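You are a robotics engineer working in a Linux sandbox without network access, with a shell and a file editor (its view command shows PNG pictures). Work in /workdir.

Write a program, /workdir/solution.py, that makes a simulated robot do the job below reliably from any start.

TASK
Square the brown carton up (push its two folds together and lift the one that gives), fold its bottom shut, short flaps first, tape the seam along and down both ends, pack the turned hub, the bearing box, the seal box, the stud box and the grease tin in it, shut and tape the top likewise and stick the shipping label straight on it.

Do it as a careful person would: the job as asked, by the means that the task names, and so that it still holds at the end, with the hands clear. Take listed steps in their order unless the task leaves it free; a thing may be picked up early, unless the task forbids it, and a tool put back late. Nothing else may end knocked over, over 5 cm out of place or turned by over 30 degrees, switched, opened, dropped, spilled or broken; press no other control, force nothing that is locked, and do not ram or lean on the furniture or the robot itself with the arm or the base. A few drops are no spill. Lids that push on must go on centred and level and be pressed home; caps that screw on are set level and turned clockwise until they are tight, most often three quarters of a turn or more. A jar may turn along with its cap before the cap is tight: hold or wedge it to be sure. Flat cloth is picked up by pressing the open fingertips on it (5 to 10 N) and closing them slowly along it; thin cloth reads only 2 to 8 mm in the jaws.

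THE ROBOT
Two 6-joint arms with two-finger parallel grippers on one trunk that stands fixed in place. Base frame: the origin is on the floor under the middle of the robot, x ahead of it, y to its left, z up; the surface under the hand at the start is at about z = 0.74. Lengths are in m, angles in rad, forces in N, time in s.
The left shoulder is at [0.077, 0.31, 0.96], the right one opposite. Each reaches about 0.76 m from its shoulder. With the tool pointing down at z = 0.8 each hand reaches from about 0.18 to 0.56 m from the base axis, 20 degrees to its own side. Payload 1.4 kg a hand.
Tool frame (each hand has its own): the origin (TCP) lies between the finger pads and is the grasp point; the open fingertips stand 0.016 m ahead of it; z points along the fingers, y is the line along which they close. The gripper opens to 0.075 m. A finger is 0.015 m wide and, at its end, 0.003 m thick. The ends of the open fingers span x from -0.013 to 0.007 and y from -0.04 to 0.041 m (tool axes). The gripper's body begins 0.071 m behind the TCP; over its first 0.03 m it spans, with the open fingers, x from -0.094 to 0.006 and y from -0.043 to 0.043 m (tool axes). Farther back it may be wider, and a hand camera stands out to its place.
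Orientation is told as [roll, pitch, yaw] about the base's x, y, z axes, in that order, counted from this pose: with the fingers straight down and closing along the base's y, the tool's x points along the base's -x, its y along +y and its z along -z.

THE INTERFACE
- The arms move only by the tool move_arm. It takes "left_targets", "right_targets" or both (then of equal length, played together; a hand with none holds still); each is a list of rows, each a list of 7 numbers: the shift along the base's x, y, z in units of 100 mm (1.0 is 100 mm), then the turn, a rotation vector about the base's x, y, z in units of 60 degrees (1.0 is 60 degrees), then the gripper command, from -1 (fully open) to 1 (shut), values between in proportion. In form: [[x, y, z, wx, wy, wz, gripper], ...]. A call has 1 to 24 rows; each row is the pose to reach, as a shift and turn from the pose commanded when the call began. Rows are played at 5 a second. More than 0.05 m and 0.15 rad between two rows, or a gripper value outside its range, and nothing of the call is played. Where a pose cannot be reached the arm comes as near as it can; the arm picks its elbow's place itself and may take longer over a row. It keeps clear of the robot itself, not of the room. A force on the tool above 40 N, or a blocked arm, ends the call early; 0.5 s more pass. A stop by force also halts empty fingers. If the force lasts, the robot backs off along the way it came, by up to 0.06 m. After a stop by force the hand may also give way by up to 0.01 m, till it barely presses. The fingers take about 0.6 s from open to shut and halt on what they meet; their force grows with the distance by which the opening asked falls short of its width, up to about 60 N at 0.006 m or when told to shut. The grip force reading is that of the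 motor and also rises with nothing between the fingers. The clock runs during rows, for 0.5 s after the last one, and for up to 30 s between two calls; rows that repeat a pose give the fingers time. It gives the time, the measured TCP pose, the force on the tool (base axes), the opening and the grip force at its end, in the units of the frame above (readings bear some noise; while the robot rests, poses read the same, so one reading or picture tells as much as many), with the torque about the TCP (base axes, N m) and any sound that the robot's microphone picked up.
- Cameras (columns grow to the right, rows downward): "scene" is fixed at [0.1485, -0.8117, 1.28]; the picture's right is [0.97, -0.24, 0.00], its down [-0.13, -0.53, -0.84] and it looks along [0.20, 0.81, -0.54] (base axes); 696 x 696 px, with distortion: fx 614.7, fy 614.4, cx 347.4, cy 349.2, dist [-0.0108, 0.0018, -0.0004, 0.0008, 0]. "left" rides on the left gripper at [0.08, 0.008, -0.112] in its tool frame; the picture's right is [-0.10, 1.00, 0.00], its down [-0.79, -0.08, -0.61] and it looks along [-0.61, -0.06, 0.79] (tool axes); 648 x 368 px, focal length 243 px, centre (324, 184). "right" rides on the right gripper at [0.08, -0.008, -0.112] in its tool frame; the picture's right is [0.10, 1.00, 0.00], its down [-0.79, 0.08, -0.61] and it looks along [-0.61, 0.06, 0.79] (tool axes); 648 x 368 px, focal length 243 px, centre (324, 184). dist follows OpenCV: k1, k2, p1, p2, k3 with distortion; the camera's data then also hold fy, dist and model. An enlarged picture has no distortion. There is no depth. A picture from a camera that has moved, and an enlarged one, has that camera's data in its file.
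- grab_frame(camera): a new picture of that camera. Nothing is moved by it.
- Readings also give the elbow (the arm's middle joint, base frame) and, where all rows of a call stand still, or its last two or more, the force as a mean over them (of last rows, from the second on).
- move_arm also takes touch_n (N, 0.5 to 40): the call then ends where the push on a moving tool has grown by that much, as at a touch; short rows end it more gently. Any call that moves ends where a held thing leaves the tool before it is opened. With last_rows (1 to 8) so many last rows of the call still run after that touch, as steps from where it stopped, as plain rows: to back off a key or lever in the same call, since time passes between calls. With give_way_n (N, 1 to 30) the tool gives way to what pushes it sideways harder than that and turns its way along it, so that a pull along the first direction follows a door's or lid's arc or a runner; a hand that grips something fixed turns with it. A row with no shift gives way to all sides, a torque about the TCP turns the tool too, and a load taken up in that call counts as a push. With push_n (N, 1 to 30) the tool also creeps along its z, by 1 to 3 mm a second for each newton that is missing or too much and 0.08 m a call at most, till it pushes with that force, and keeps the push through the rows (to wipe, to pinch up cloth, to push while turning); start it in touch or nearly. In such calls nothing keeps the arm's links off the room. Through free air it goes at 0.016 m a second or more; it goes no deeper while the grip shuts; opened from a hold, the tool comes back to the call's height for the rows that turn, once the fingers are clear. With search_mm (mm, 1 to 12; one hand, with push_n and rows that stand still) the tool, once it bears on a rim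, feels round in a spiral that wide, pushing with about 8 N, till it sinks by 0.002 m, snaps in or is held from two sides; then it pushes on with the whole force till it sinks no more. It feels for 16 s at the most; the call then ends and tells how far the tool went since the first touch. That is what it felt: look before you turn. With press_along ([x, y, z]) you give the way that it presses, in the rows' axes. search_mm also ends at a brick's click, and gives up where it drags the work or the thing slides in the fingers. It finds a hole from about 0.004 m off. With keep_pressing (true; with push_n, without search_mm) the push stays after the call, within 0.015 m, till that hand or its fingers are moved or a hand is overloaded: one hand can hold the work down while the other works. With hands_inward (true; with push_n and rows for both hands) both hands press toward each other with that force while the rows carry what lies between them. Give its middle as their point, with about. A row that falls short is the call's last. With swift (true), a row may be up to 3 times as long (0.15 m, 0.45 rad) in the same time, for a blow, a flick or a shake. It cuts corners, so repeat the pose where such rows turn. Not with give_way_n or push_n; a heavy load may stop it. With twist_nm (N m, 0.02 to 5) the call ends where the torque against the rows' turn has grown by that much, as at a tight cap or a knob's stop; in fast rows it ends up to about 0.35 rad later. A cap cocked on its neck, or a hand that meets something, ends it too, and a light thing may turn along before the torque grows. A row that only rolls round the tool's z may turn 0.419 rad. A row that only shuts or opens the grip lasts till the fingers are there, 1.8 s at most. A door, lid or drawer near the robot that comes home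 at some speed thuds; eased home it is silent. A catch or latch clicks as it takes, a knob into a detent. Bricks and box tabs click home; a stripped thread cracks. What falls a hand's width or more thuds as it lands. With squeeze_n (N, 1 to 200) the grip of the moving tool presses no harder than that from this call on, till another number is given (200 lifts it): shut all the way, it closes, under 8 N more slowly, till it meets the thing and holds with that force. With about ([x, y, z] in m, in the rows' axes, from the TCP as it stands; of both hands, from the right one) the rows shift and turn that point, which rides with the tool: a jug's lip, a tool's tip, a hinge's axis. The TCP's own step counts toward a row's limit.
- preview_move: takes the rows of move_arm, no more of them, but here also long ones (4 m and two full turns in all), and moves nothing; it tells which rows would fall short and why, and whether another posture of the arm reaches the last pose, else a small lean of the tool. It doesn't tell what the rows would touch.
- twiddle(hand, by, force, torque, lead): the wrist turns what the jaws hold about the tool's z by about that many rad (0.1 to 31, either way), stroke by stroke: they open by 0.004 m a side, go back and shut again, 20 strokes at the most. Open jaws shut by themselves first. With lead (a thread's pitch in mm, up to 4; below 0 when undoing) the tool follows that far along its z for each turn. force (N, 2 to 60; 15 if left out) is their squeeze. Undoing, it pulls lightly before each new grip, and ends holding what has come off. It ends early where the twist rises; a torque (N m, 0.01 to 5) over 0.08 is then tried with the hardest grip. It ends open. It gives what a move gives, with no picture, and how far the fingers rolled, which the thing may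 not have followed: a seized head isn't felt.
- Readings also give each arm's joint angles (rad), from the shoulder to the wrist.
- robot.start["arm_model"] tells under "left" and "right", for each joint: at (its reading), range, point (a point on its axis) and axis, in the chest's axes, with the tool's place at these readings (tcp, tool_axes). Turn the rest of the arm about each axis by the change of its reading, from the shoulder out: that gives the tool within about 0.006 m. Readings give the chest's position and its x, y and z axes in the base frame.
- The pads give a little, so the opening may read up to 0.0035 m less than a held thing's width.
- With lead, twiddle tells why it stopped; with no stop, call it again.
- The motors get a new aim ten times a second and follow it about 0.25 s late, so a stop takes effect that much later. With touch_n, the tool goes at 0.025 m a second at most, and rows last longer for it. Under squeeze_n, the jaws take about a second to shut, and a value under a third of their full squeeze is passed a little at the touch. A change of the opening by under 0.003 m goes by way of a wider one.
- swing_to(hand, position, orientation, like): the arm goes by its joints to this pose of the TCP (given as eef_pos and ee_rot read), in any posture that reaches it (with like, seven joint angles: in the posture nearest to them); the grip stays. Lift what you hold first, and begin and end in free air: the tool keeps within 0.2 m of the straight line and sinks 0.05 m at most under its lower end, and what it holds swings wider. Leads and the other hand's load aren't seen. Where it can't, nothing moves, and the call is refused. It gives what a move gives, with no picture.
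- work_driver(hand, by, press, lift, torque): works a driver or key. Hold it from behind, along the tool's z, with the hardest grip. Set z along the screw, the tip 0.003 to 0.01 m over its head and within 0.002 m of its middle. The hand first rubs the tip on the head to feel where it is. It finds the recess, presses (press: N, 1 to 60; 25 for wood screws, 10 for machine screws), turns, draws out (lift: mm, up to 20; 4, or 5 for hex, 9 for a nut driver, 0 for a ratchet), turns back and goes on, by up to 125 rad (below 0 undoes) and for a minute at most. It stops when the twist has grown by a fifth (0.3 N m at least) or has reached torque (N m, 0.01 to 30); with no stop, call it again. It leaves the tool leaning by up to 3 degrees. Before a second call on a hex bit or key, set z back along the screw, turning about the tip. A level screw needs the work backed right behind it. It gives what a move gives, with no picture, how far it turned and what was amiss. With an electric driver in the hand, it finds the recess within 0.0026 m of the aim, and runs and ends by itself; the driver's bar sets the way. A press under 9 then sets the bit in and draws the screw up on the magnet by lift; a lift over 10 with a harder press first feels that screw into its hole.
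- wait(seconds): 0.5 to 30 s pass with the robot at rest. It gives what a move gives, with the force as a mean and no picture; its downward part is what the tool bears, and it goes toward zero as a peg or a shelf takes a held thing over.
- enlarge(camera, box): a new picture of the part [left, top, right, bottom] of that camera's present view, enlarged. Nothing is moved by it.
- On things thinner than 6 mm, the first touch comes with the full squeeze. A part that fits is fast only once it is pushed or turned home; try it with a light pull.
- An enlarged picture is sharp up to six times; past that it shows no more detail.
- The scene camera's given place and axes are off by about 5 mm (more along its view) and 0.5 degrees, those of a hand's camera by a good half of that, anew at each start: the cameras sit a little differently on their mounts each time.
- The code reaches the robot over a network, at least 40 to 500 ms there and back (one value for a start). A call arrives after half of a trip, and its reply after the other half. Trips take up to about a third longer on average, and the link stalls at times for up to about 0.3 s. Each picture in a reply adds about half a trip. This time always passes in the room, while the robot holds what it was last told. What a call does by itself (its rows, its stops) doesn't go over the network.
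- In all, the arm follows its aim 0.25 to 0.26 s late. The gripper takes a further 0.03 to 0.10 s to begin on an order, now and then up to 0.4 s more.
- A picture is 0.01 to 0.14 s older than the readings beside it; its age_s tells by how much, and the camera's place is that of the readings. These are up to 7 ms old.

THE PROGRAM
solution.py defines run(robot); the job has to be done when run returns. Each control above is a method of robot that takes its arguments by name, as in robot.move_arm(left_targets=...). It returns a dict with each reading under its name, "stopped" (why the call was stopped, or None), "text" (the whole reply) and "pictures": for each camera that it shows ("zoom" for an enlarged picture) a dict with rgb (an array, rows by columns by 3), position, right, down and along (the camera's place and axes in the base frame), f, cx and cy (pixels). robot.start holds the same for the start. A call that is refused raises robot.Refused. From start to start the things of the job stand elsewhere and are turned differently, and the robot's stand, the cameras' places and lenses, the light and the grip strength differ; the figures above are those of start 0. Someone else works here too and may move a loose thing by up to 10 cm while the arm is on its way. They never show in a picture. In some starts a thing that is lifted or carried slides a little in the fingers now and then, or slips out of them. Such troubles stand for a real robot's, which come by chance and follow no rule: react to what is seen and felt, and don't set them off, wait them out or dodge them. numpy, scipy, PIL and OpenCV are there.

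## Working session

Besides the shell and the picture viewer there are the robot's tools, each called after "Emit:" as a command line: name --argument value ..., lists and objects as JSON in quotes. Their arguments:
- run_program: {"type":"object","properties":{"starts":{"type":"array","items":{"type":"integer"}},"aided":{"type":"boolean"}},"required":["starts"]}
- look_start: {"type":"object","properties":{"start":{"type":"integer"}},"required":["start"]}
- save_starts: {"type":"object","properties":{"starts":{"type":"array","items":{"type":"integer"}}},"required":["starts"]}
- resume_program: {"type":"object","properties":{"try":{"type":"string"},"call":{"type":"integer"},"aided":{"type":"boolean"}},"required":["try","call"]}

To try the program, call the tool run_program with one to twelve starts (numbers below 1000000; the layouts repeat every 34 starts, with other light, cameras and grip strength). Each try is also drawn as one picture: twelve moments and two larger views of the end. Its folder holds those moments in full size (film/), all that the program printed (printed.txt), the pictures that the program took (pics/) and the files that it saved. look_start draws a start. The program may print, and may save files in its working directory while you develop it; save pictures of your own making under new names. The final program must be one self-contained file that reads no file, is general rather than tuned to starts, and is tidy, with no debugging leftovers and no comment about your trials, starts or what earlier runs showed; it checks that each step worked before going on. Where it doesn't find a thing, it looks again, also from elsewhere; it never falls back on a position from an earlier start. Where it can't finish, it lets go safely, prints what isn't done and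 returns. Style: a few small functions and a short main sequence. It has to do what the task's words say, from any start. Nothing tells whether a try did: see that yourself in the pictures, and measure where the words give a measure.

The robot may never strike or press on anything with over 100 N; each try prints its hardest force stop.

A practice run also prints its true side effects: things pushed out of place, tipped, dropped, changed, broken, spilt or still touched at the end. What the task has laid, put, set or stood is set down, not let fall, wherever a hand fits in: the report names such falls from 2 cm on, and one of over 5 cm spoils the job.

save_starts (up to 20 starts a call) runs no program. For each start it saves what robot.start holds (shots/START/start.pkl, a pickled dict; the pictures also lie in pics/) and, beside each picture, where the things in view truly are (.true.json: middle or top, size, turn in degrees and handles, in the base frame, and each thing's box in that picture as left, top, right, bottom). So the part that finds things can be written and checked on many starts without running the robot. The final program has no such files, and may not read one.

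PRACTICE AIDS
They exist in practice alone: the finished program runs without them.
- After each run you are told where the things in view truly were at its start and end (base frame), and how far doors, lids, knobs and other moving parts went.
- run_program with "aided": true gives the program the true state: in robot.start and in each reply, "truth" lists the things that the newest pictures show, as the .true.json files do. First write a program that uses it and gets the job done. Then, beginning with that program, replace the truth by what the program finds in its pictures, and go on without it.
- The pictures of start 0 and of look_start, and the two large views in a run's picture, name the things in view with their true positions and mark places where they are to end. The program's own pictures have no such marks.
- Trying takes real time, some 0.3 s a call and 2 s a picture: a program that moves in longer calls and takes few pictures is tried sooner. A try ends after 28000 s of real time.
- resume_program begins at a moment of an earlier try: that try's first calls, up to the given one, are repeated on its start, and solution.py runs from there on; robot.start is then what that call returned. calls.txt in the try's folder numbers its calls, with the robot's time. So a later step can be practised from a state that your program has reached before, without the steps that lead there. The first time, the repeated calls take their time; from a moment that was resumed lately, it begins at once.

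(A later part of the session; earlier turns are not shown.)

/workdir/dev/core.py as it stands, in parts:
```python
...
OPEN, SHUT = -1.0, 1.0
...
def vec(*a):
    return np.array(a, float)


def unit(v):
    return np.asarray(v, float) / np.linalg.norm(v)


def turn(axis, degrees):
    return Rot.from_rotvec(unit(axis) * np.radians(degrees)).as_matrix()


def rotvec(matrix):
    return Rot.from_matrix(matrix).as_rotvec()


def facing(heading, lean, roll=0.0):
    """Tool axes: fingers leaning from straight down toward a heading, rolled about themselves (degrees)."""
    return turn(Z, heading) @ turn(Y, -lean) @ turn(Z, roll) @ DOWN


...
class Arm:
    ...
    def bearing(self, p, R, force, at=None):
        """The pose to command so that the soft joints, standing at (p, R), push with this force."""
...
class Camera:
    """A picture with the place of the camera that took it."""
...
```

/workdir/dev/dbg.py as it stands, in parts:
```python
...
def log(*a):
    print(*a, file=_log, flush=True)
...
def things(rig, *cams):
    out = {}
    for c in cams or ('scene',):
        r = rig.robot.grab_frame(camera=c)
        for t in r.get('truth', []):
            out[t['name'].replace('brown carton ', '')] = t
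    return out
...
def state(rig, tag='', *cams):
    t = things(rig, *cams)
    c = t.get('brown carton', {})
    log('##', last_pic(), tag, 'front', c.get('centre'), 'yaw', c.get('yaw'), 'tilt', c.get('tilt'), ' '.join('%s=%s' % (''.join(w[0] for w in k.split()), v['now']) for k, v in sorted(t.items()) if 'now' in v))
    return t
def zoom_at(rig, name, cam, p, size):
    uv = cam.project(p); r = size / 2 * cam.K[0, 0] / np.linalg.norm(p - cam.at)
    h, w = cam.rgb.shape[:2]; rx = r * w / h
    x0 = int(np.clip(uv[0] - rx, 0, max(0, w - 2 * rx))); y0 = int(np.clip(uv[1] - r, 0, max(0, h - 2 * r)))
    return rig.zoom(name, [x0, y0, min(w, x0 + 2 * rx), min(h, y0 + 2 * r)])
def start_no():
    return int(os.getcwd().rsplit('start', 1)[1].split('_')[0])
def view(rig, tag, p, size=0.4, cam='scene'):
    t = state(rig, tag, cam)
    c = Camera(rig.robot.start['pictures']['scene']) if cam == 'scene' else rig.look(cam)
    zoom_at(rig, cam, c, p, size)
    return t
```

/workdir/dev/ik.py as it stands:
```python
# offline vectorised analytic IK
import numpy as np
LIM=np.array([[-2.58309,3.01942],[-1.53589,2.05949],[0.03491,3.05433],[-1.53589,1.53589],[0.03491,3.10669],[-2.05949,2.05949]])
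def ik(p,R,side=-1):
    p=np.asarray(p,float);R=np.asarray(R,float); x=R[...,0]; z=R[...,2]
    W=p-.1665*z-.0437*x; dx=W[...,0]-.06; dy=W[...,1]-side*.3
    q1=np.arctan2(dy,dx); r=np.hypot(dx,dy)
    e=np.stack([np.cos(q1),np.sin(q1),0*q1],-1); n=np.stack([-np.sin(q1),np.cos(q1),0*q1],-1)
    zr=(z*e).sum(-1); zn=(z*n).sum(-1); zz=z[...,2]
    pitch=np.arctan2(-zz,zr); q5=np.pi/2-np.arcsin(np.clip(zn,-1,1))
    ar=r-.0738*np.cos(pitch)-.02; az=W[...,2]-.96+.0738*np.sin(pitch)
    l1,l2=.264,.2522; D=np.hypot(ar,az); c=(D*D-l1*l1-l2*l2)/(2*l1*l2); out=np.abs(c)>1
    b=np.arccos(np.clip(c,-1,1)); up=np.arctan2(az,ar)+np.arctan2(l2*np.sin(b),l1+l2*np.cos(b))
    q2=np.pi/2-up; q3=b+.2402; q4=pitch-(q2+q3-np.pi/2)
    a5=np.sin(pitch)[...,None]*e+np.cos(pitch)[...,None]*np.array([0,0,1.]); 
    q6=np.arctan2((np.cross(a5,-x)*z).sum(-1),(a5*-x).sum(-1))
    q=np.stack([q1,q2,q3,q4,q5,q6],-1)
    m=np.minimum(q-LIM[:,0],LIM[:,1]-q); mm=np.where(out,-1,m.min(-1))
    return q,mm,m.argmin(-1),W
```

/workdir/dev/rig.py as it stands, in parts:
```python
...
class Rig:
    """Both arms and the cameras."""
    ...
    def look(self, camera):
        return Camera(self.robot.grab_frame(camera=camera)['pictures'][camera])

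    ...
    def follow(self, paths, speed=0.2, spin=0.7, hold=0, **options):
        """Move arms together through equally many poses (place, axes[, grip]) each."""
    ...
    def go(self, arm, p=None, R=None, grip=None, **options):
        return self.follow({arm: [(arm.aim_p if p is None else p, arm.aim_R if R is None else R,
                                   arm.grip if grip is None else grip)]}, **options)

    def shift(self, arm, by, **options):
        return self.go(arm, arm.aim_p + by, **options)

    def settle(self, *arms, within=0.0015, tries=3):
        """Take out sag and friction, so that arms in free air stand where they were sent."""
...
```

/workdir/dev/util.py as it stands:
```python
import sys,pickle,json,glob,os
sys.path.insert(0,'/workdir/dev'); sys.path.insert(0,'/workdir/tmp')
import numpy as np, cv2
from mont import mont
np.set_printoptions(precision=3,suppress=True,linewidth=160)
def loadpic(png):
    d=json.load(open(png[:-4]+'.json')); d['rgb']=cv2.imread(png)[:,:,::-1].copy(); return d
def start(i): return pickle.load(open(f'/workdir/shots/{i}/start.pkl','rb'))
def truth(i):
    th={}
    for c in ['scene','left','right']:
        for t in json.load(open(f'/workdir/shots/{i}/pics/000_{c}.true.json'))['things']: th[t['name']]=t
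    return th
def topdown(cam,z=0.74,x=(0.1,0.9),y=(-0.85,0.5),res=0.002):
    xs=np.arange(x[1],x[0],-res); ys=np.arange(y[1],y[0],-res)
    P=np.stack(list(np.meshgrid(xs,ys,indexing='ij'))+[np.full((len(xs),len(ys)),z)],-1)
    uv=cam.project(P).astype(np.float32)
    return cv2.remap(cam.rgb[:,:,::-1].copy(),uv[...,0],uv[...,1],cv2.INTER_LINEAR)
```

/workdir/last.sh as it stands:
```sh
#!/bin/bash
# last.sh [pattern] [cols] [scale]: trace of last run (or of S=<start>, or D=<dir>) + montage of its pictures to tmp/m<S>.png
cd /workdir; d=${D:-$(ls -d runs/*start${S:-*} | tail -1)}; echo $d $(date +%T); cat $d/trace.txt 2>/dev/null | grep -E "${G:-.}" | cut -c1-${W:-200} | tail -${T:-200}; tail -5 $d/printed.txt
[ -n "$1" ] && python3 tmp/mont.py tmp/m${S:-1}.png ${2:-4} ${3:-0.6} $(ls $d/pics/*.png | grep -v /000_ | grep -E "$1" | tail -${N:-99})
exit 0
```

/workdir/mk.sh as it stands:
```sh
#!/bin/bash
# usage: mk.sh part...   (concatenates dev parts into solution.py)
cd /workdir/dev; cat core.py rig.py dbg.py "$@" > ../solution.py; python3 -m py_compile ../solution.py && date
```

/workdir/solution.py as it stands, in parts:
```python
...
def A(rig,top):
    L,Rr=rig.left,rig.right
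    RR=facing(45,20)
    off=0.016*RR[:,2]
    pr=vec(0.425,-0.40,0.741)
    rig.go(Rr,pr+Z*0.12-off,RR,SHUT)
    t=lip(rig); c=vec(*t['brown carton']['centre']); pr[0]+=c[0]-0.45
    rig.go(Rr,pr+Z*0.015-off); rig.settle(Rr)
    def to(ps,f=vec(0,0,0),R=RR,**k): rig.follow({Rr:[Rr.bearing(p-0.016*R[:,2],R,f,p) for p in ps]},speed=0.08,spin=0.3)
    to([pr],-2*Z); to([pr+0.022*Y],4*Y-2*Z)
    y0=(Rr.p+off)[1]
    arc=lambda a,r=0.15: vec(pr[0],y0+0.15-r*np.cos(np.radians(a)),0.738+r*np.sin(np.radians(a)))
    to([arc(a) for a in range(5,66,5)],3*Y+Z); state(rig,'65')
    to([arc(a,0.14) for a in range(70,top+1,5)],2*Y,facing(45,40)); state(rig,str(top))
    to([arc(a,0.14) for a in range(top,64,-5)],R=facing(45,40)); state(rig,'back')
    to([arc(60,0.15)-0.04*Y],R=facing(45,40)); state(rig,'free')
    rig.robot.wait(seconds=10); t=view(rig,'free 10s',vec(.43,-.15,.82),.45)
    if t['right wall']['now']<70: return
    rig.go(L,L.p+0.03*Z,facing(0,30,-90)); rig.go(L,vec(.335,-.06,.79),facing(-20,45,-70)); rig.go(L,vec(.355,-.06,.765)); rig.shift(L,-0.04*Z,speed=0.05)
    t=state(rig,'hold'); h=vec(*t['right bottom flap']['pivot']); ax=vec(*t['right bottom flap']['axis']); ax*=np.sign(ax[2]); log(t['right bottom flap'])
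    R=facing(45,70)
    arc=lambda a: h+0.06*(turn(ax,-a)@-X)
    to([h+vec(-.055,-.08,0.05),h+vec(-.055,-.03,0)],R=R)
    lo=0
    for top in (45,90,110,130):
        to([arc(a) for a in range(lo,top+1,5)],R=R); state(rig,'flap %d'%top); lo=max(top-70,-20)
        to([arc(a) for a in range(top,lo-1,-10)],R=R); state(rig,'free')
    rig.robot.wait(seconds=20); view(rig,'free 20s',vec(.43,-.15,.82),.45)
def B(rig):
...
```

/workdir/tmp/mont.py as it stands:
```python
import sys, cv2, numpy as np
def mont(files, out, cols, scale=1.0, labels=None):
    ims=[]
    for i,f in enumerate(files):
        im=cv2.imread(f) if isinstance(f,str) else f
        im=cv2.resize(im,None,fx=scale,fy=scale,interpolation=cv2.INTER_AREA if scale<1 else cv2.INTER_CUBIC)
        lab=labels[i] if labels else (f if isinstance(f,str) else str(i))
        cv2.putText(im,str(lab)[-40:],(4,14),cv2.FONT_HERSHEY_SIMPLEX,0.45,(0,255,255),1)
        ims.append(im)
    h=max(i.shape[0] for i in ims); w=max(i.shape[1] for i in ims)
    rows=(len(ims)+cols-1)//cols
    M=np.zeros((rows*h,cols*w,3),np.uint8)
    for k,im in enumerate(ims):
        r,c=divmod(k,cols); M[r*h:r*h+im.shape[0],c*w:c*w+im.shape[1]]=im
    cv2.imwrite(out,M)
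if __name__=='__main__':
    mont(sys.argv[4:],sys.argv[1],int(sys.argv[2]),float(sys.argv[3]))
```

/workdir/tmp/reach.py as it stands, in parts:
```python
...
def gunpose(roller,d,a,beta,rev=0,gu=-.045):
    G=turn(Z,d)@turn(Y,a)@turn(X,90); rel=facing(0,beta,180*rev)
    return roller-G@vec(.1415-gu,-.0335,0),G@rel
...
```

```bash
cd /workdir
cat > dev/e.py <<'EOF'
def tip(p,R): return p-0.016*R[:,2]
def lip(rig):
    L=rig.left
    RL=facing(0,30,-90); pl=vec(0.312,-0.14,0.74)
    rig.follow({L:[(tip(pl+Z*0.15,RL),RL,SHUT),(tip(pl+Z*0.025,RL),RL)]})
    rig.shift(L,-0.035*Z,speed=0.03); z0=L.p[2]; log('table',L.p+0.016*RL[:,2])
    for k in range(3):
        rig.go(L,vec(L.p[0]-0.015*(k>0),L.p[1],z0+0.02)); rig.go(L,vec(*L.p[:2],z0+0.003),speed=0.03)
        p=L.p.copy(); p[2]=z0+0.005; p[0]+=0.03
        rig.go(L,p,speed=0.03)
        p=L.p.copy(); p[2]=z0+0.002
        rig.follow({L:[L.bearing(p,RL,-10*Z,p+0.016*RL[:,2])]},speed=0.03,spin=0.15)
        if L.p[2]<z0+0.004: break
    return state(rig,'press')
def A(rig,top,dwell):
    L,Rr=rig.left,rig.right
    RR=facing(90,28,-90)
    off=0.016*RR[:,2]
    pr=vec(0.425,-0.40,0.741)
    rig.go(Rr,pr+Z*0.12-off,RR,SHUT)
    t=lip(rig); c=vec(*t['brown carton']['centre']); pr[0]+=c[0]-0.45
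    rig.go(Rr,pr+Z*0.015-off); rig.settle(Rr)
    def to(ps,f=vec(0,0,0),R=RR,**k): rig.follow({Rr:[Rr.bearing(p-0.016*R[:,2],R,f,p) for p in ps]},speed=0.08,spin=0.3)
    to([pr],-1*Z); to([pr+0.022*Y],3*Y-1*Z)
    y0=(Rr.p+off)[1]
    arc=lambda a,r=0.15: vec(pr[0],y0+0.15-r*np.cos(np.radians(a)),0.738+r*np.sin(np.radians(a)))
    to([arc(a) for a in range(5,66,5)],3*Y+Z); state(rig,'65')
    to([arc(a,0.14) for a in range(70,top+1,5)],2*Y); state(rig,str(top))
    rig.robot.wait(seconds=dwell)
    to([arc(a,0.14) for a in range(top,54,-5)]); to([arc(60,0.15)-0.04*Y]); t=state(rig,'free')
    if t['right wall']['now']<50: return
    rig.follow({L:[(L.p+vec(-.01,0,.02),facing(0,30,-90)),(vec(.3,-.1,.9),facing(-40,70,-90),OPEN)],Rr:[(vec(.4,-.42,.9),RR),(vec(.35,-.42,.95),facing(0,20))]})
    t=state(rig,'hands off'); h=vec(*t['back bottom flap']['pivot']); c=vec(*t['brown carton']['centre']); e2=-turn(Z,t['brown carton']['yaw'])@X; e1=np.cross(e2,Z)
    g=h-0.052*e1+0.02*e2; R=facing(-40,72,-90)
    rig.go(L,g-0.06*R[:,2],R); rig.go(L,g); rig.settle(L); rig.go(L,grip=SHUT,hold=3); view(rig,'pinch',vec(.4,-.15,.85),.5)
    piv=c+0.12*e1; piv[2]=0.74
    path=[]
    for a in range(10,91,10):
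        T=turn(e2,a); path.append((piv+T@(g-piv)-0.22*e1*min(1,a/50)+0.003*Z,T@R))
    rig.follow({L:path[:5]},speed=0.12); view(rig,'50',vec(.4,-.15,.85),.5)
    rig.follow({L:path[5:]},speed=0.12); t=view(rig,'90',vec(.4,-.15,.85),.5)
    h=vec(*t['right bottom flap']['pivot']); ax=vec(*t['right bottom flap']['axis']); log(t['right bottom flap'])
    n=unit(np.cross(ax,Z)); n*=np.sign(n[1]); R=facing(50,25)
    arc=lambda a,r=0.055: h+r*(np.cos(np.radians(a))*Z+np.sin(np.radians(a))*n)-0.02*X
    to([arc(-30)+0.05*Z,arc(-30)],R=R); lo=-30
    for top in (45,90,120):
        to([arc(a) for a in range(lo,top+1,5)],R=R); state(rig,'flap %d'%top); lo=max(top-80,-20)
        to([arc(a) for a in range(top,lo-1,-10)],R=R); state(rig,'free')
    rig.robot.wait(seconds=20); view(rig,'free 20s',vec(.43,-.15,.85),.45)
def B(rig):
    L,Rr=rig.left,rig.right
    cam=Camera(rig.robot.start['pictures']['scene'])
    r=rig.robot.preview_move(right_targets=[[*((vec(x,-.1,.86)-Rr.aim_p)*10).tolist(),*(rotvec(facing(30,90,90)@Rr.aim_R.T)/np.radians(60)).tolist(),-1] for x in (.45,.4,.35,.3)]); log(r['text'])
    u=turn(Z,10)@X; v=np.cross(Z,u); o=vec(.484,-.516,.769)
    g=o-0.045*u-0.017*v; g[2]=0.768; R=facing(10,30)
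    rig.go(Rr,g+0.12*Z-0.02*u,R,OPEN); rig.go(Rr,g,speed=0.1); rig.settle(Rr)
    rig.go(Rr,grip=SHUT,hold=4)
    T=turn(Z,45); g=g-0.04*Y; rig.go(Rr,g,T@R,speed=0.08); rig.settle(Rr); u=Rr.R@R.T@u; u[2]=0; v=np.cross(Z,u); g=Rr.p.copy(); g[2]=.768
    o=g+0.045*u+0.017*v; ro=o+.1415*u-.0505*v; ro[2]=.769
    rig.go(Rr,grip=OPEN,hold=3); rig.shift(Rr,0.1*Z); R=facing(np.degrees(np.arctan2(u[1],u[0])),20,180)
    rig.follow({Rr:[(g+0.1*Z,facing(-30,0)),(g+0.1*Z,R)]},spin=0.7); rig.go(Rr,g,speed=0.1); rig.settle(Rr); rig.go(Rr,grip=SHUT,hold=4); view(rig,'rev',g,0.4); log(things(rig,'right').get('red tape gun'),o)
    G=np.c_[u,v,Z]; rel=G.T@R; rol=R.T@(ro-g); com=R.T@(o+0.03*u-g)
    def put(p,G,f=vec(0,0,0)):
        R=G@rel; t=p-R@rol; a=Rr.bearing(t,R,4.2*Z,t+R@com); b=Rr.bearing(t,R,f,p)
        rig.follow({Rr:[(a[0]+b[0]-t,b[1]@R.T@a[1])]},speed=0.1,hold=3); log('roller',Rr.p+Rr.R@rol,np.degrees(rotvec(Rr.R@R.T)))
    put(ro+0.1*Z,G)
    work=lambda d,a: turn(Z,d)@turn(Y,a)@turn(X,90)
    rig.go(L,vec(.52,-.04,.80),facing(-60,45,0),SHUT); rig.shift(L,-0.07*Z,speed=0.05)
    p=vec(.45,-.36,.82); put(p,work(-75,60))
    for a,f in ((30,12),(90,12),(115,5),(128,5)):
        W=work(-75,a); p[2]=.79; put(p,W); p[2]=.764
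        put(p,W,-f*Z); rig.robot.wait(seconds=1); p=p-0.03*turn(Z,-75)@X; put(p,W,-f*Z); zoom_at(rig,'scene',cam,p+0.03*Z,0.2)
    p=p+vec(0,0.02,.05); put(p,W); zoom_at(rig,'scene',cam,p,0.25); state(rig,'end')
def run(robot):
    rig=Rig(robot); k=start_no()//34
    [lambda:A(rig,125,15),lambda:A(rig,140,0.5),lambda:B(rig)][k]()
EOF
./mk.sh e.py
```

```text
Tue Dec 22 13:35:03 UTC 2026
```

Emit:
run_program --starts '[7,41,75]' --aided true

```text
start 7: the program ran to its end; ended at 46 s after 20 calls; force stops 0; side effects: none; picture: runs/015_start7/film.png
truly, at the start (base frame, m): brown carton middle [0.45, -0.125, 0.742], turned -90.0 degrees; turned hub middle [0.49, 0.199, 0.755], turned 74.0 degrees; brown carton inside top [0.41, -0.125, 0.818], turned -90.0 degrees; bearing box middle [0.346, 0.024, 0.75], turned 169.0 degrees; seal box middle [0.321, 0.172, 0.751], turned 34.0 degrees; stud box middle [0.478, 0.04, 0.754], turned -144.0 degrees; grease tin middle [0.338, 0.253, 0.753], turned -25.0 degrees; shipping label middle [0.568, 0.11, 0.815], turned -90.0 degrees; brown carton left bottom flap middle [0.37, -0.095, 0.748], turned to 0.0 degrees (shut 90.0, open 0.0); brown carton front bottom flap middle [0.366, -0.125, 0.742], turned to 0.0 degrees (shut 90.0, open 0.0); brown carton left wall middle [0.45, -0.095, 0.748], turned to 2.0 degrees (shut 90.0, open 0.0); brown carton back bottom flap middle [0.366, -0.275, 0.751], turned to 0.0 degrees (shut 90.0, open 0.0); brown carton right bottom flap middle [0.37, -0.305, 0.744], turned to -0.0 degrees (shut 90.0, open 0.0); brown carton back wall middle [0.45, -0.275, 0.751], turned to 178.0 degrees (shut 90.0, open 0.0); brown carton left top flap middle [0.53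, -0.095, 0.748], turned to 0.0 degrees (shut 90.0, open 0.0); brown carton front top flap middle [0.534, -0.125, 0.742], turned to 0.0 degrees (shut 90.0, open 0.0)
truly, at the end (base frame, m): brown carton middle [0.468, -0.052, 0.742], turned -93.0 degrees; turned hub middle [0.49, 0.199, 0.755], turned 74.0 degrees; bearing box middle [0.335, 0.085, 0.75], turned -170.0 degrees; seal box middle [0.321, 0.172, 0.751], turned 34.0 degrees; stud box middle [0.48, 0.078, 0.754], turned 178.0 degrees; grease tin middle [0.338, 0.253, 0.753], turned -25.0 degrees; shipping label middle [0.568, 0.11, 0.815], turned -90.0 degrees; brown carton front bottom flap middle [0.384, -0.048, 0.742], turned to 0.4 degrees (shut 90.0, open 0.0); brown carton back bottom flap middle [0.379, -0.161, 0.845], turned to 0.2 degrees (shut 90.0, open 0.0); brown carton right bottom flap middle [0.381, -0.211, 0.792], turned to -0.1 degrees (shut 90.0, open 0.0); brown carton left bottom flap middle [0.39, 0.001, 0.795], turned to 0.6 degrees (shut 90.0, open 0.0); brown carton right wall middle [0.461, -0.214, 0.792], turned to 41.5 degrees (shut 90.0, open 0.0); brown carton back wall middle [0.463, -0.164, 0.845], turned to 138.5 degrees (shut 90.0, open 0.0); brown carton right top flap middle [0.54, -0.218, 0.792], turned to -0.0 degrees (shut 90.0, open 0.0); brown carton left wall middle [0.47, -0.002, 0.795], turned to 41.5 degrees (shut 90.0, open 0.0); red tape gun middle [0.484, -0.516, 0.769], turned 9.0 degrees
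truly, parts that move: brown carton left bottom flap turns from 90 (shut) to 0 (open) degrees: 0 at the start, 0 to 0.6 on the way, 0.6 at the end; brown carton front bottom flap turns from 90 (shut) to 0 (open) degrees: 0 at the start, -0.1 to 2.6 on the way, 0.4 at the end; brown carton left wall turns from 90 (shut) to 0 (open) degrees: 2 at the start, 2 to 41.5 on the way, 41.5 at the end; brown carton back bottom flap turns from 90 (shut) to 0 (open) degrees: 0 at the start, 0 to 2.6 on the way, 0.2 at the end; brown carton right bottom flap turns from 90 (shut) to 0 (open) degrees: -0 at the start, -1.5 to -0 on the way, -0.1 at the end; brown carton back wall turns from 90 (shut) to 0 (open) degrees: 178 at the start, 88.5 to 178 on the way, 138.5 at the end; brown carton left top flap turns from 90 (shut) to 0 (open) degrees: 0 at the start, 0 to 0 on the way, 0 at the end; brown carton front top flap turns from 90 (shut) to 0 (open) degrees: 0 at the start, 0 to 0 on the way, -0 at the end

start 41: the program ran to its end; ended at 99 s after 50 calls; force stops 0; side effects: kit carton back bottom is still touched; kit carton right bottom is still touched; picture: runs/015_start41/film.png
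truly, at the start (base frame, m): brown carton middle [0.45, -0.125, 0.742], turned -90.0 degrees; turned hub middle [0.49, 0.199, 0.755], turned 74.0 degrees; brown carton inside top [0.41, -0.125, 0.818], turned -90.0 degrees; bearing box middle [0.346, 0.024, 0.75], turned 169.0 degrees; seal box middle [0.321, 0.172, 0.751], turned 34.0 degrees; stud box middle [0.478, 0.04, 0.754], turned -144.0 degrees; grease tin middle [0.338, 0.253, 0.753], turned -25.0 degrees; shipping label middle [0.568, 0.11, 0.815], turned -90.0 degrees; brown carton left bottom flap middle [0.37, -0.095, 0.748], turned to 0.0 degrees (shut 90.0, open 0.0); brown carton front bottom flap middle [0.366, -0.125, 0.742], turned to 0.0 degrees (shut 90.0, open 0.0); brown carton back bottom flap middle [0.366, -0.275, 0.751], turned to 0.0 degrees (shut 90.0, open 0.0); brown carton left wall middle [0.45, -0.095, 0.748], turned to 2.0 degrees (shut 90.0, open 0.0); brown carton right bottom flap middle [0.37, -0.305, 0.744], turned to -0.0 degrees (shut 90.0, open 0.0); brown carton back wall middle [0.45, -0.275, 0.751], turned to 178.0 degrees (shut 90.0, open 0.0); brown carton right wall middle [0.45, -0.305, 0.744], turned to 2.0 degrees (shut 90.0, open 0.0); brown carton left top flap middle [0.53, -0.095, 0.748], turned to 0.0 degrees (shut 90.0, open 0.0)
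truly, at the end (base frame, m): brown carton middle [0.359, 0.012, 0.867], turned -103.0 degrees; turned hub middle [0.49, 0.199, 0.755], turned 74.0 degrees; bearing box middle [0.331, 0.033, 0.75], turned 159.0 degrees; seal box middle [0.321, 0.172, 0.751], turned 34.0 degrees; stud box middle [0.476, 0.048, 0.754], turned -151.0 degrees; grease tin middle [0.338, 0.253, 0.753], turned -25.0 degrees; shipping label middle [0.568, 0.11, 0.815], turned -90.0 degrees; brown carton back bottom flap middle [0.429, -0.109, 0.98], turned to -11.1 degrees (shut 90.0, open 0.0); brown carton right bottom flap middle [0.354, -0.149, 0.945], turned to 5.9 degrees (shut 90.0, open 0.0); brown carton back wall middle [0.453, -0.104, 0.9], turned to 125.4 degrees (shut 90.0, open 0.0); brown carton right wall middle [0.381, -0.149, 0.87], turned to 54.6 degrees (shut 90.0, open 0.0); brown carton left bottom flap middle [0.401, 0.053, 0.971], turned to 1.3 degrees (shut 90.0, open 0.0); brown carton front bottom flap middle [0.328, 0.009, 0.944], turned to 0.4 degrees (shut 90.0, open 0.0); brown carton left wall middle [0.431, 0.056, 0.897], turned to 54.6 degrees (shut 90.0, open 0.0); brown carton back top flap middle [0.485, -0.102, 0.823], turned to -1.0 degrees (shut 90.0, open 0.0); brown carton right top flap middle [0.411, -0.146, 0.796], turned to 0.1 degrees (shut 90.0, open 0.0)
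truly, parts that move: brown carton left bottom flap turns from 90 (shut) to 0 (open) degrees: 0 at the start, 0 to 1.4 on the way, 1.3 at the end; brown carton front bottom flap turns from 90 (shut) to 0 (open) degrees: 0 at the start, -1.5 to 1.5 on the way, 0.4 at the end; brown carton back bottom flap turns from 90 (shut) to 0 (open) degrees: 0 at the start, -11.4 to 0 on the way, -11.1 at the end; brown carton left wall turns from 90 (shut) to 0 (open) degrees: 2 at the start, 2 to 84.2 on the way, 54.6 at the end; brown carton right bottom flap turns from 90 (shut) to 0 (open) degrees: -0 at the start, -0 to 6.4 on the way, 5.9 at the end; brown carton back wall turns from 90 (shut) to 0 (open) degrees: 178 at the start, 45 to 178 on the way, 125.4 at the end; brown carton right wall turns from 90 (shut) to 0 (open) degrees: 2 at the start, 2 to 135 on the way, 54.6 at the end; brown carton left top flap turns from 90 (shut) to 0 (open) degrees: 0 at the start, 0 to 0 on the way, 0 at the end

start 75: the program crashed; ended at 21 s after 15 calls; force stops 0; side effects: none; picture: runs/015_start75/film.png
truly, at the start (base frame, m): brown carton middle [0.45, -0.125, 0.742], turned -90.0 degrees; turned hub middle [0.49, 0.199, 0.755], turned 74.0 degrees; brown carton inside top [0.41, -0.125, 0.818], turned -90.0 degrees; bearing box middle [0.346, 0.024, 0.75], turned 169.0 degrees; seal box middle [0.321, 0.172, 0.751], turned 34.0 degrees; stud box middle [0.478, 0.04, 0.754], turned -144.0 degrees; grease tin middle [0.338, 0.253, 0.753], turned -25.0 degrees; shipping label middle [0.568, 0.11, 0.815], turned -90.0 degrees; brown carton left bottom flap middle [0.37, -0.095, 0.748], turned to 0.0 degrees (shut 90.0, open 0.0); brown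 carton front bottom flap middle [0.366, -0.125, 0.742], turned to 0.0 degrees (shut 90.0, open 0.0); brown carton left wall middle [0.45, -0.095, 0.748], turned to 2.0 degrees (shut 90.0, open 0.0); brown carton back bottom flap middle [0.366, -0.275, 0.751], turned to 0.0 degrees (shut 90.0, open 0.0); brown carton right bottom flap middle [0.37, -0.305, 0.744], turned to -0.0 degrees (shut 90.0, open 0.0); brown carton back wall middle [0.45, -0.275, 0.751], turned to 178.0 degrees (shut 90.0, open 0.0); brown carton left top flap middle [0.53, -0.095, 0.748], turned to 0.0 degrees (shut 90.0, open 0.0); brown carton right wall middle [0.45, -0.305, 0.744], turned to 2.0 degrees (shut 90.0, open 0.0)
truly, at the end (base frame, m): brown carton middle [0.45, -0.125, 0.742], turned -90.0 degrees; turned hub middle [0.49, 0.199, 0.755], turned 74.0 degrees; brown carton inside top [0.41, -0.125, 0.818], turned -90.0 degrees; bearing box middle [0.346, 0.024, 0.75], turned 169.0 degrees; seal box middle [0.321, 0.172, 0.751], turned 34.0 degrees; stud box middle [0.478, 0.04, 0.754], turned -144.0 degrees; grease tin middle [0.338, 0.253, 0.753], turned -25.0 degrees; shipping label middle [0.568, 0.11, 0.815], turned -90.0 degrees; red tape gun middle [0.457, -0.533, 0.769], turned 55.0 degrees; brown carton right wall middle [0.45, -0.305, 0.744], turned to 2.0 degrees (shut 90.0, open 0.0); brown carton right bottom flap middle [0.37, -0.305, 0.744], turned to -0.0 degrees (shut 90.0, open 0.0); brown carton right top flap middle [0.53, -0.305, 0.744], turned to -0.0 degrees (shut 90.0, open 0.0); label feeder middle [0.601, 0.11, 0.777], turned -90.0 degrees; brown carton back wall middle [0.45, -0.275, 0.751], turned to 178.0 degrees (shut 90.0, open 0.0); brown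 carton back bottom flap middle [0.366, -0.275, 0.751], turned to 0.0 degrees (shut 90.0, open 0.0); brown carton back top flap middle [0.534, -0.275, 0.751], turned to 0.0 degrees (shut 90.0, open 0.0)
truly, parts that move: brown carton left bottom flap turns from 90 (shut) to 0 (open) degrees: 0 at the start, 0 to 0 on the way, 0 at the end; brown carton front bottom flap turns from 90 (shut) to 0 (open) degrees: 0 at the start, 0 to 0 on the way, 0 at the end; brown carton left wall turns from 90 (shut) to 0 (open) degrees: 2 at the start, 2 to 2 on the way, 2 at the end; brown carton back bottom flap turns from 90 (shut) to 0 (open) degrees: 0 at the start, 0 to 0 on the way, 0 at the end; brown carton right bottom flap turns from 90 (shut) to 0 (open) degrees: -0 at the start, -0 to -0 on the way, -0 at the end; brown carton back wall turns from 90 (shut) to 0 (open) degrees: 178 at the start, 178 to 178 on the way, 178 at the end; brown carton left top flap turns from 90 (shut) to 0 (open) degrees: 0 at the start, 0 to 0 on the way, 0 at the end; brown carton right wall turns from 90 (shut) to 0 (open) degrees: 2 at the start, 2 to 2 on the way, 2 at the end
Traceback (most recent call last):
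  File "solution.py", line 328, in run
    [lambda:A(rig,125,15),lambda:A(rig,140,0.5),lambda:B(rig)][k]()
    ~~~~~~~~~~~~~~~~~~~~~~~~~~~~~~~~~~~~~~~~~~~~~~~~~~~~~~~~~~~~~^^
  File "solution.py", line 328, in <lambda>
    [lambda:A(rig,125,15),lambda:A(rig,140,0.5),lambda:B(rig)][k]()
                                                       ~^^^^^
  File "solution.py", line 313, in B
    rig.follow({Rr:[(g+0.1*Z,facing(-30,0)),(g+0.1*Z,R)]},spin=0.7); rig.go(Rr,g,speed=0.1); rig.settle(Rr); rig.go(Rr,grip=SHUT,hold=4); view(rig,'rev',g,0.4); log(things(rig,'right').get('red tape gun'),o)
    ~~~~~~~~~~^^^^^^^^^^^^^^^^^^^^^^^^^^^^^^^^^^^^^^^^^^^^^^^^^^^^^
  File "solution.py", line 191, in follow
    return self.rows(steps, **options)
           ~~~~~~~~~^^^^^^^^^^^^^^^^^^
  File "solution.py", line 163, in rows
    reply = self.note(self.robot.move_arm(**targets, **options))
                      ~~~~~~~~~~~~~~~~~~~^^^^^^^^^^^^^^^^^^^^^^
Refused: row 1 steps farther than a row can; nothing moved
```

```bash
cd /workdir; for s in 7 41; do S=$s W=260 G='##|reach|table|name' ./last.sh zoom 4 0.55; done; S=75 W=400 G='^[^RL]|reach' ./last.sh zoom 6 0.4
```

```text
runs/015_start7 13:37:51
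table [ 0.312 -0.141  0.745]
## 010 press front [0.465, -0.128, 0.742] yaw -94.0 tilt 0 bbf=0.0 bw=178.0 fbf=-0.1 lbf=0.3 lw=2.0 rbf=-0.0 rw=2.0
## 017 65 front [0.457, -0.052, 0.772] yaw -91.0 tilt 16 bbf=2.6 btf=0.0 bw=165.4 fbf=0.9 lbf=0.1 lw=14.6 rbf=-1.5 rw=14.6
## 019 125 front [0.466, -0.051, 0.742] yaw -92.0 tilt 0 bbf=0.2 btf=0.0 bw=89.1 fbf=2.6 ftf=-0.0 rbf=-0.1 rtf=-0.0 rw=90.9
## 024 free front [0.468, -0.052, 0.742] yaw -93.0 tilt 0 bbf=0.2 bw=138.5 fbf=0.4 lbf=0.6 lw=41.5 rbf=-0.1 rtf=-0.0 rw=41.5
runs/015_start41 13:37:51
table [ 0.311 -0.14   0.745]
## 010 press front [0.464, -0.127, 0.742] yaw -94.0 tilt 0 bbf=0.0 bw=178.0 fbf=-0.1 lbf=0.1 lw=2.0 rbf=-0.0 rw=2.0
## 017 65 front [0.463, -0.121, 0.743] yaw -92.0 tilt 2 bbf=0.0 btf=0.0 bw=113.5 fbf=1.5 lbf=0.1 rbf=-0.0 rtf=-0.0 rw=66.5
## 019 140 front [0.463, -0.122, 0.744] yaw -92.0 tilt 0 bbf=-0.5 btf=-1.2 bw=45.0 fbf=-1.5 ftf=0.1 rbf=-0.0 rtf=-0.0 rw=135.0
## 024 free front [0.464, -0.122, 0.742] yaw -92.0 tilt 0 bbf=-0.6 bw=95.8 fbf=-0.1 lbf=1.4 lw=84.2 rbf=-0.0 rtf=-0.0 rw=84.2
## 026 hands off front [0.463, -0.121, 0.742] yaw -92.0 tilt 0 bbf=-1.1 btf=-1.2 bw=96.2 fbf=0.1 lbf=1.4 lw=83.8 rbf=-0.0 rw=83.8
## 032 pinch front [0.465, -0.111, 0.757] yaw -96.0 tilt 8 bbf=-7.9 btf=-1.1 bw=97.4 fbf=0.4 lbf=1.3 lw=82.6 rbf=-0.0 rw=82.6
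## 035 50 front [0.285, -0.021, 0.859] yaw -104.0 tilt 62 bbf=-3.6 btf=-1.1 bw=115.3 fbf=0.4 lbf=1.3 lw=64.7 rbf=-0.0 rw=64.7
L t53 p 424,-119,1012 e -94,0,52 d -3,-26,0 F -2,2,0 w2.6  left hand out of reach, approached as far as the arm can:row 4 (row 4: the arm can't take that pose from this posture; short by 0.016 m a
## 038 90 front [0.298, -0.033, 0.877] yaw -105.0 tilt 82 bbf=-0.6 btf=-1.1 bw=108.4 fbf=0.4 lbf=1.3 lw=71.6 rbf=-0.0 rtf=0.1 rw=71.6
{'name': 'brown carton right bottom flap', 'centre': [0.321, -0.182, 0.954], 'handles': [[0.297, -0.17, 0.981]], 'moves': 'turns', 'axis': [-0.82, 0.56, -0.1], 'pivot': [0.327, -0.18, 0.916], 'now': -0.0, 'shut_open': [90.0, 0.0]}
## 043 flap 45 front [0.354, 0.011, 0.879] yaw -104.0 tilt 73 bbf=-7.4 btf=-1.0 bw=129.5 fbf=0.4 lbf=1.3 lw=50.5 rbf=6.4 rtf=0.1 rw=50.5
## 045 free front [0.306, -0.034, 0.88] yaw -104.0 tilt 79 bbf=-1.9 btf=-1.0 bw=106.4 fbf=0.4 lbf=1.3 lw=73.6 rbf=1.5 rtf=0.1 rw=73.6
R t70 p 322,-154,970 e -12,-14,39 d 0,1,0 F 0,-2,4 w0.2  right hand out of reach, approached as far as the arm can:row 16 (row 16: the arm would meet the other arm; short by 0.003 m and 0.0 rad)
## 047 flap 90 front [0.358, 0.01, 0.868] yaw -103.0 tilt 69 bbf=-11.0 btf=-1.0 bw=125.4 fbf=0.4 lbf=1.3 lw=54.6 rbf=5.9 rtf=0.1 rw=54.6
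R t72 p 322,-154,970 e 14,23,-15 d 0,1,0 F -1,-2,2 w0.2  right hand out of reach, approached as far as the arm can:row 1 (row 1: the arm would meet the other arm; short by 0.014 m and 0.0 rad)
## 049 free front [0.358, 0.01, 0.868] yaw -103.0 tilt 69 bbf=-11.0 btf=-1.0 bw=125.3 fbf=0.4 lbf=1.3 lw=54.7 rbf=5.9 rtf=0.1 rw=54.7
R t75 p 323,-153,968 e -7,-7,65 d 0,1,0 F -1,-1,1 w0.2  right hand out of reach, approached as far as the arm can:row 10 (row 10: the arm would meet the other arm; short by 0.004 m and 0.0 rad)
## 051 flap 120 front [0.36, 0.011, 0.867] yaw -103.0 tilt 69 bbf=-11.4 btf=-1.0 bw=125.6 fbf=0.4 lbf=1.3 lw=54.4 rbf=6.0 rtf=0.1 rw=54.4
R t76 p 323,-153,968 e 0,3,-5 d 0,1,0 F -1,-2,2 w0.2  right hand out of reach, approached as far as the arm can:row 1 (row 1: the arm would meet the other arm; short by 0.013 m and 0.0 rad)
## 053 free front [0.36, 0.011, 0.867] yaw -103.0 tilt 69 bbf=-11.4 btf=-1.0 bw=125.6 fbf=0.4 lbf=1.3 lw=54.4 rbf=6.0 rtf=0.1 rw=54.4
## 056 free 20s front [0.359, 0.012, 0.867] yaw -103.0 tilt 69 bbf=-11.1 btf=-1.0 bw=125.4 fbf=0.4 lbf=1.3 lw=54.6 rbf=5.9 rtf=0.1 rw=54.6
runs/015_start75 13:37:51
right hand would fall short: row 1, 2, 3, 4 (row 1: joint 4 at its end (1 is at the shoulder); short by 0.024 m and 0.332 rad; no clear posture reaches the last pose from here; it does with the tool turned by [-0.192, 0.314, -0.367] rad about the base axes)
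R t21 p 440,-583,867 e -3,-2,-1 d -21,-6,85 F -1,0,0 w74.7  right hand out of reach, approached as far as the arm can:row 13 (row 13: joint 4 at its end (1 is at the shoulder); short by 0.001 m and 
    return self._answer()
           ~~~~~~~~~~~~^^
Refused: row 1 steps farther than a row can; nothing movedTraceback (most recent call last):
  File "/workdir/tmp/mont.py", line 17, in <module>
    mont(sys.argv[4:],sys.argv[1],int(sys.argv[2]),float(sys.argv[3]))
    ~~~~^^^^^^^^^^^^^^^^^^^^^^^^^^^^^^^^^^^^^^^^^^^^^^^^^^^^^^^^^^^^^^
  File "/workdir/tmp/mont.py", line 10, in mont
    h=max(i.shape[0] for i in ims); w=max(i.shape[1] for i in ims)
ValueError: max() iterable argument is empty
Traceback (most recent call last):
  File "/workdir/tmp/mont.py", line 17, in <module>
    mont(sys.argv[4:],sys.argv[1],int(sys.argv[2]),float(sys.argv[3]))
    ~~~~^^^^^^^^^^^^^^^^^^^^^^^^^^^^^^^^^^^^^^^^^^^^^^^^^^^^^^^^^^^^^^
  File "/workdir/tmp/mont.py", line 10, in mont
    h=max(i.shape[0] for i in ims); w=max(i.shape[1] for i in ims)
ValueError: max() iterable argument is empty
```

View /workdir/tmp/m41.png

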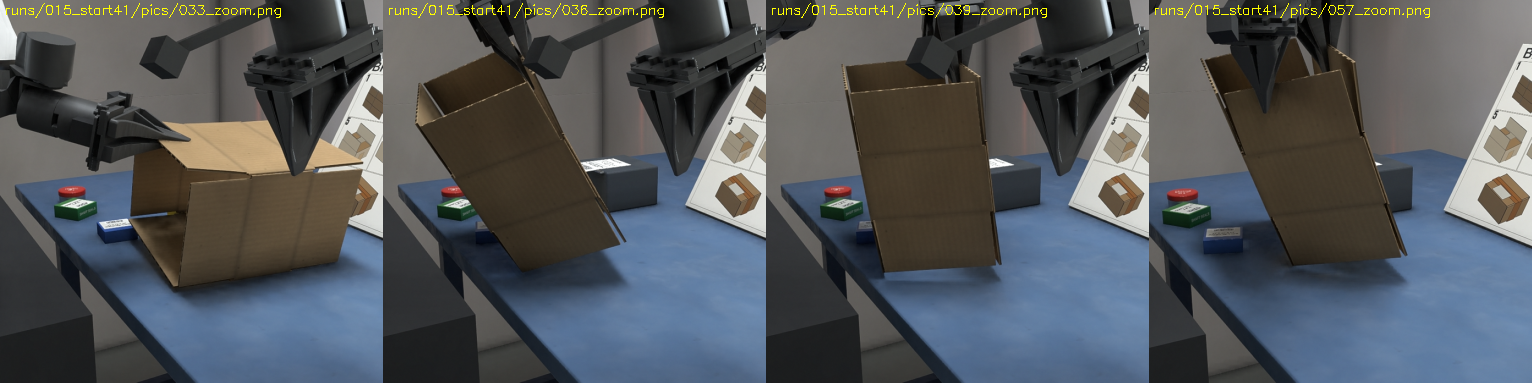

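```bash
cd /workdir; S=7 W=120 ./last.sh | sed -n 2,24p; S=41 W=120 ./last.sh | sed -n 12,32p
```

```text
R t2 p 424,-408,874 e -1,-1,-1 d 0,0,0 F -3,3,-1 w0.0 
L t6 p 303,-144,781 e -1,-3,2 d -1,0,0 F -1,3,1 w0.0 
L t8 p 304,-141,759 e 0,-1,15 d 0,0,0 F -3,2,5 w0.0 
table [ 0.312 -0.141  0.745]
L t9 p 302,-136,770 e -2,5,-9 d 1,0,0 F -1,0,-1 w0.0 
L t10 p 302,-136,761 e 0,0,-1 d 0,0,0 F 0,0,-1 w0.0 
L t12 p 331,-136,766 e -1,0,2 d 0,0,0 F -1,3,-1 w0.0 
L t14 p 328,-137,759 e 20,-18,43 d -3,-6,0 F 0,0,11 w0.0 
## 010 press front [0.465, -0.128, 0.742] yaw -94.0 tilt 0 bbf=0.0 bw=178.0 fbf=-0.1 lbf=0.3 lw=2.0 rbf=-0.0 rw=2.0
R t15 p 439,-410,773 e -1,-3,3 d 0,0,0 F 0,0,1 w0.0 
R t16 p 440,-407,770 e 0,0,0 d 0,0,0 F -1,1,0 w0.0 
R t17 p 441,-405,761 e 1,4,9 d 1,0,0 F -3,3,4 w0.0 
R t18 p 442,-386,755 e 5,-15,0 d -2,-1,-1 F 2,-6,2 w0.0 
R t22 p 445,-290,886 e 7,-5,-9 d -1,-1,0 F 2,-2,0 w0.0 
## 017 65 front [0.457, -0.052, 0.772] yaw -91.0 tilt 16 bbf=2.6 btf=0.0 bw=165.4 fbf=0.9 lbf=0.1 lw=14.6 rbf=-1.5 rw=14
R t25 p 445,-162,868 e 6,-15,-2 d -3,-1,-1 F 0,-6,2 w0.0 
## 019 125 front [0.466, -0.051, 0.742] yaw -92.0 tilt 0 bbf=0.2 btf=0.0 bw=89.1 fbf=2.6 ftf=-0.0 rbf=-0.1 rtf=-0.0 rw=9
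R t44 p 442,-313,865 e 2,3,-2 d 0,0,0 F 1,0,0 w0.0 
R t45 p 442,-346,879 e 2,5,-3 d 0,0,0 F -1,1,0 w0.0 
## 024 free front [0.468, -0.052, 0.742] yaw -93.0 tilt 0 bbf=0.2 bw=138.5 fbf=0.4 lbf=0.6 lw=41.5 rbf=-0.1 rtf=-0.0 rw=
R t19 p 439,-408,770 e 0,0,0 d 0,0,0 F -1,0,0 w0.2 
R t20 p 441,-409,763 e 2,0,11 d 0,0,0 F -2,1,4 w0.2 
R t22 p 440,-387,756 e 4,-15,0 d -2,-1,0 F 1,-6,1 w0.2 
R t26 p 445,-295,891 e 8,-9,-4 d -2,-2,0 F 5,-4,0 w0.2 
## 017 65 front [0.463, -0.121, 0.743] yaw -92.0 tilt 2 bbf=0.0 btf=0.0 bw=113.5 fbf=1.5 lbf=0.1 rbf=-0.0 rtf=-0.0 rw=66
R t30 p 440,-135,859 e 2,-14,14 d -1,0,-1 F -2,-5,5 w0.2 
## 019 140 front [0.463, -0.122, 0.744] yaw -92.0 tilt 0 bbf=-0.5 btf=-1.2 bw=45.0 fbf=-1.5 ftf=0.1 rbf=-0.0 rtf=-0.0 rw
R t36 p 440,-314,869 e 1,3,2 d 0,0,0 F -1,0,0 w0.2 
R t38 p 441,-348,885 e 2,4,3 d 0,-1,0 F -1,1,-1 w0.2 
## 024 free front [0.464, -0.122, 0.742] yaw -92.0 tilt 0 bbf=-0.6 bw=95.8 fbf=-0.1 lbf=1.4 lw=84.2 rbf=-0.0 rtf=-0.0 rw
L t41 p 300,-101,898 e 0,-1,-2 d 0,0,0 F 0,-2,1 w75.1 
R t41 p 350,-418,950 e 0,2,0 d 0,0,0 F 1,-1,0 w0.2 
## 026 hands off front [0.463, -0.121, 0.742] yaw -92.0 tilt 0 bbf=-1.1 btf=-1.2 bw=96.2 fbf=0.1 lbf=1.4 lw=83.8 rbf=-0.
L t42 p 323,-75,912 e 1,1,-1 d 0,0,1 F 0,-2,-2 w75.1 
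L t44 p 365,-111,897 e -1,2,2 d 0,0,0 F -2,1,1 w75.1 
L t45 p 366,-114,895 e 0,-1,0 d 0,0,0 F -1,1,0 w75.1 
L t47 p 371,-127,928 e 6,-14,33 d -7,-4,0 F 1,-2,2 w2.9 
## 032 pinch front [0.465, -0.111, 0.757] yaw -96.0 tilt 8 bbf=-7.9 btf=-1.1 bw=97.4 fbf=0.4 lbf=1.3 lw=82.6 rbf=-0.0 rw
L t50 p 344,-114,1007 e 2,-1,-3 d 0,-1,-1 F -1,2,-2 w2.6 
## 035 50 front [0.285, -0.021, 0.859] yaw -104.0 tilt 62 bbf=-3.6 btf=-1.1 bw=115.3 fbf=0.4 lbf=1.3 lw=64.7 rbf=-0.0 rw
L t53 p 424,-119,1012 e -94,0,52 d -3,-26,0 F -2,2,0 w2.6  left hand out of reach, approached as far as the arm can:row 
```

```bash
cd /workdir
cat > tmp/reach2.py <<'EOF'
import sys; sys.path.insert(0,'/workdir/dev'); sys.path.insert(0,'/workdir/tmp')
from util import *; from core import *; from ik import ik; from reach import gunpose
def show(title,xs,ys,m):
    print(title); print('      '+' '.join('%3d'%round(y*100) for y in ys))
    for x,r in zip(xs,m): print('%.2f  '%x+' '.join('%3d'%(v*100) if v>0 else '  .' for v in r))
xs=np.arange(.34,.53,.06); ys=np.arange(-.38,-.63,-.06); C=np.stack(np.meshgrid(xs,ys,indexing='ij'),-1); P=np.concatenate([C,np.full(C.shape[:2]+(1,),.768)],-1)
for beta in (0,15,30):
  print('beta',beta,'best headings (margin>.1) for reversed grasp')
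  for i,x in enumerate(xs):
    row=[]
    for j,y in enumerate(ys):
        ok=[h for h in range(-30,100,5) if min(ik(P[i,j]+k*Z,facing(h,beta,180))[1] for k in (0,.06))>.08]
        row.append('%3d..%3d'%(ok[0],ok[-1]) if ok else '    .   ')
    print('%.2f'%x,' | '.join(row))
xs=np.arange(.38,.53,.04); ys=np.arange(-.3,.0,.05); C=np.stack(np.meshgrid(xs,ys,indexing='ij'),-1)
for beta in (0,15):
  for d in (-45,-60,-75,-90):
    D=turn(Z,d)@X; m=9
    for top in (.92,.845):
        c=np.concatenate([C,np.full(C.shape[:2]+(1,),top)],-1)
        for s,z,a in ((.117,-.045,85),(-.117,-.045,35),(-.12,-.045,60),(.117,.012,70),(-.117,.012,38),(0,.012,55)):
            p,R=gunpose(c+s*D+z*Z,d,a,beta,1); q,mm,_,W=ik(p,np.broadcast_to(R,p.shape+(3,))); m=np.minimum(m,mm); m=np.where((W[...,0]<.24)&(W[...,2]<.96),-1,m)
    show('beta %d d %d'%(beta,d),xs,ys,m)
EOF
python3 tmp/reach2.py
```

```text
beta 0 best headings (margin>.1) for reversed grasp
0.34  45.. 95 |  35.. 95 |  25.. 95 |  20.. 95 |  15.. 95
0.40  50.. 95 |  40.. 95 |  35.. 95 |  25.. 95 |  20.. 95
0.46  50.. 95 |  45.. 95 |  35.. 95 |  30.. 95 |  25.. 60
0.52  55.. 95 |  45.. 95 |  40.. 90 |  35.. 50 |     .   
beta 15 best headings (margin>.1) for reversed grasp
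0.34  40.. 95 |  30.. 95 |  20.. 95 |  15.. 95 |  10.. 90
0.40  45.. 95 |  35.. 95 |  30.. 95 |  20.. 95 |  15.. 70
0.46  45.. 95 |  40.. 95 |  35.. 95 |  25.. 75 |  20.. 50
0.52  50.. 95 |  45.. 85 |  35.. 70 |  30.. 50 |  25.. 30
beta 30 best headings (margin>.1) for reversed grasp
0.34  35.. 95 |  25.. 95 |  15.. 95 |  10.. 80 |  10.. 60
0.40  40.. 95 |  30.. 95 |  25.. 90 |  20.. 70 |  15.. 55
0.46  45.. 95 |  35.. 90 |  30.. 75 |  25.. 60 |  20.. 45
0.52  50.. 90 |  40.. 75 |  35.. 65 |  30.. 50 |  25.. 35
beta 0 d -45
      -30 -25 -20 -15 -10  -5
0.38    .   .   .   .   .   .
0.42    .   .   .   .   .   .
0.46    .   .   .   .   .   .
0.50    .   .   .   .   .   .
beta 0 d -60
      -30 -25 -20 -15 -10  -5
0.38    .   .   .   .   .   .
0.42    .   .   .   .   .   .
0.46    .   .   .   .   .   .
0.50    .   .   .   .   .   .
beta 0 d -75
      -30 -25 -20 -15 -10  -5
0.38    .   .   .   .   .   .
0.42    .   .   .   .   .   .
0.46    .   .   .   .   .   .
0.50   10  20  30  41  46  47
beta 0 d -90
      -30 -25 -20 -15 -10  -5
0.38    .   .   .   .   .   .
0.42   19  20  15  15  19  26
0.46   24  33  29  29  32  37
0.50   31  41  43  43  43   .
beta 15 d -45
      -30 -25 -20 -15 -10  -5
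0.38    .   3  19  32  47  51
0.42    .   2  20  35  51  62
0.46    .   5  23  41  53  63
0.50    .  11  28  43  52  62
beta 15 d -60
      -30 -25 -20 -15 -10  -5
0.38   15  26  39  38  37  36
0.42   17  30  45  48  46  44
0.46   23  38  51  59  55  52
0.50   31  46  55  66  64  60
beta 15 d -75
      -30 -25 -20 -15 -10  -5
0.38   34  32  29  26  24  23
0.42   41  42  38  34  31  29
0.46   50  52  46  42  38  35
0.50   58  61  54  49  45  42
beta 15 d -90
      -30 -25 -20 -15 -10  -5
0.38   27  22  19  16   .   .
0.42   35  29  25  21   .   .
0.46   43  37  31  27   .   .
0.50   50  43  37  33   .   .
```

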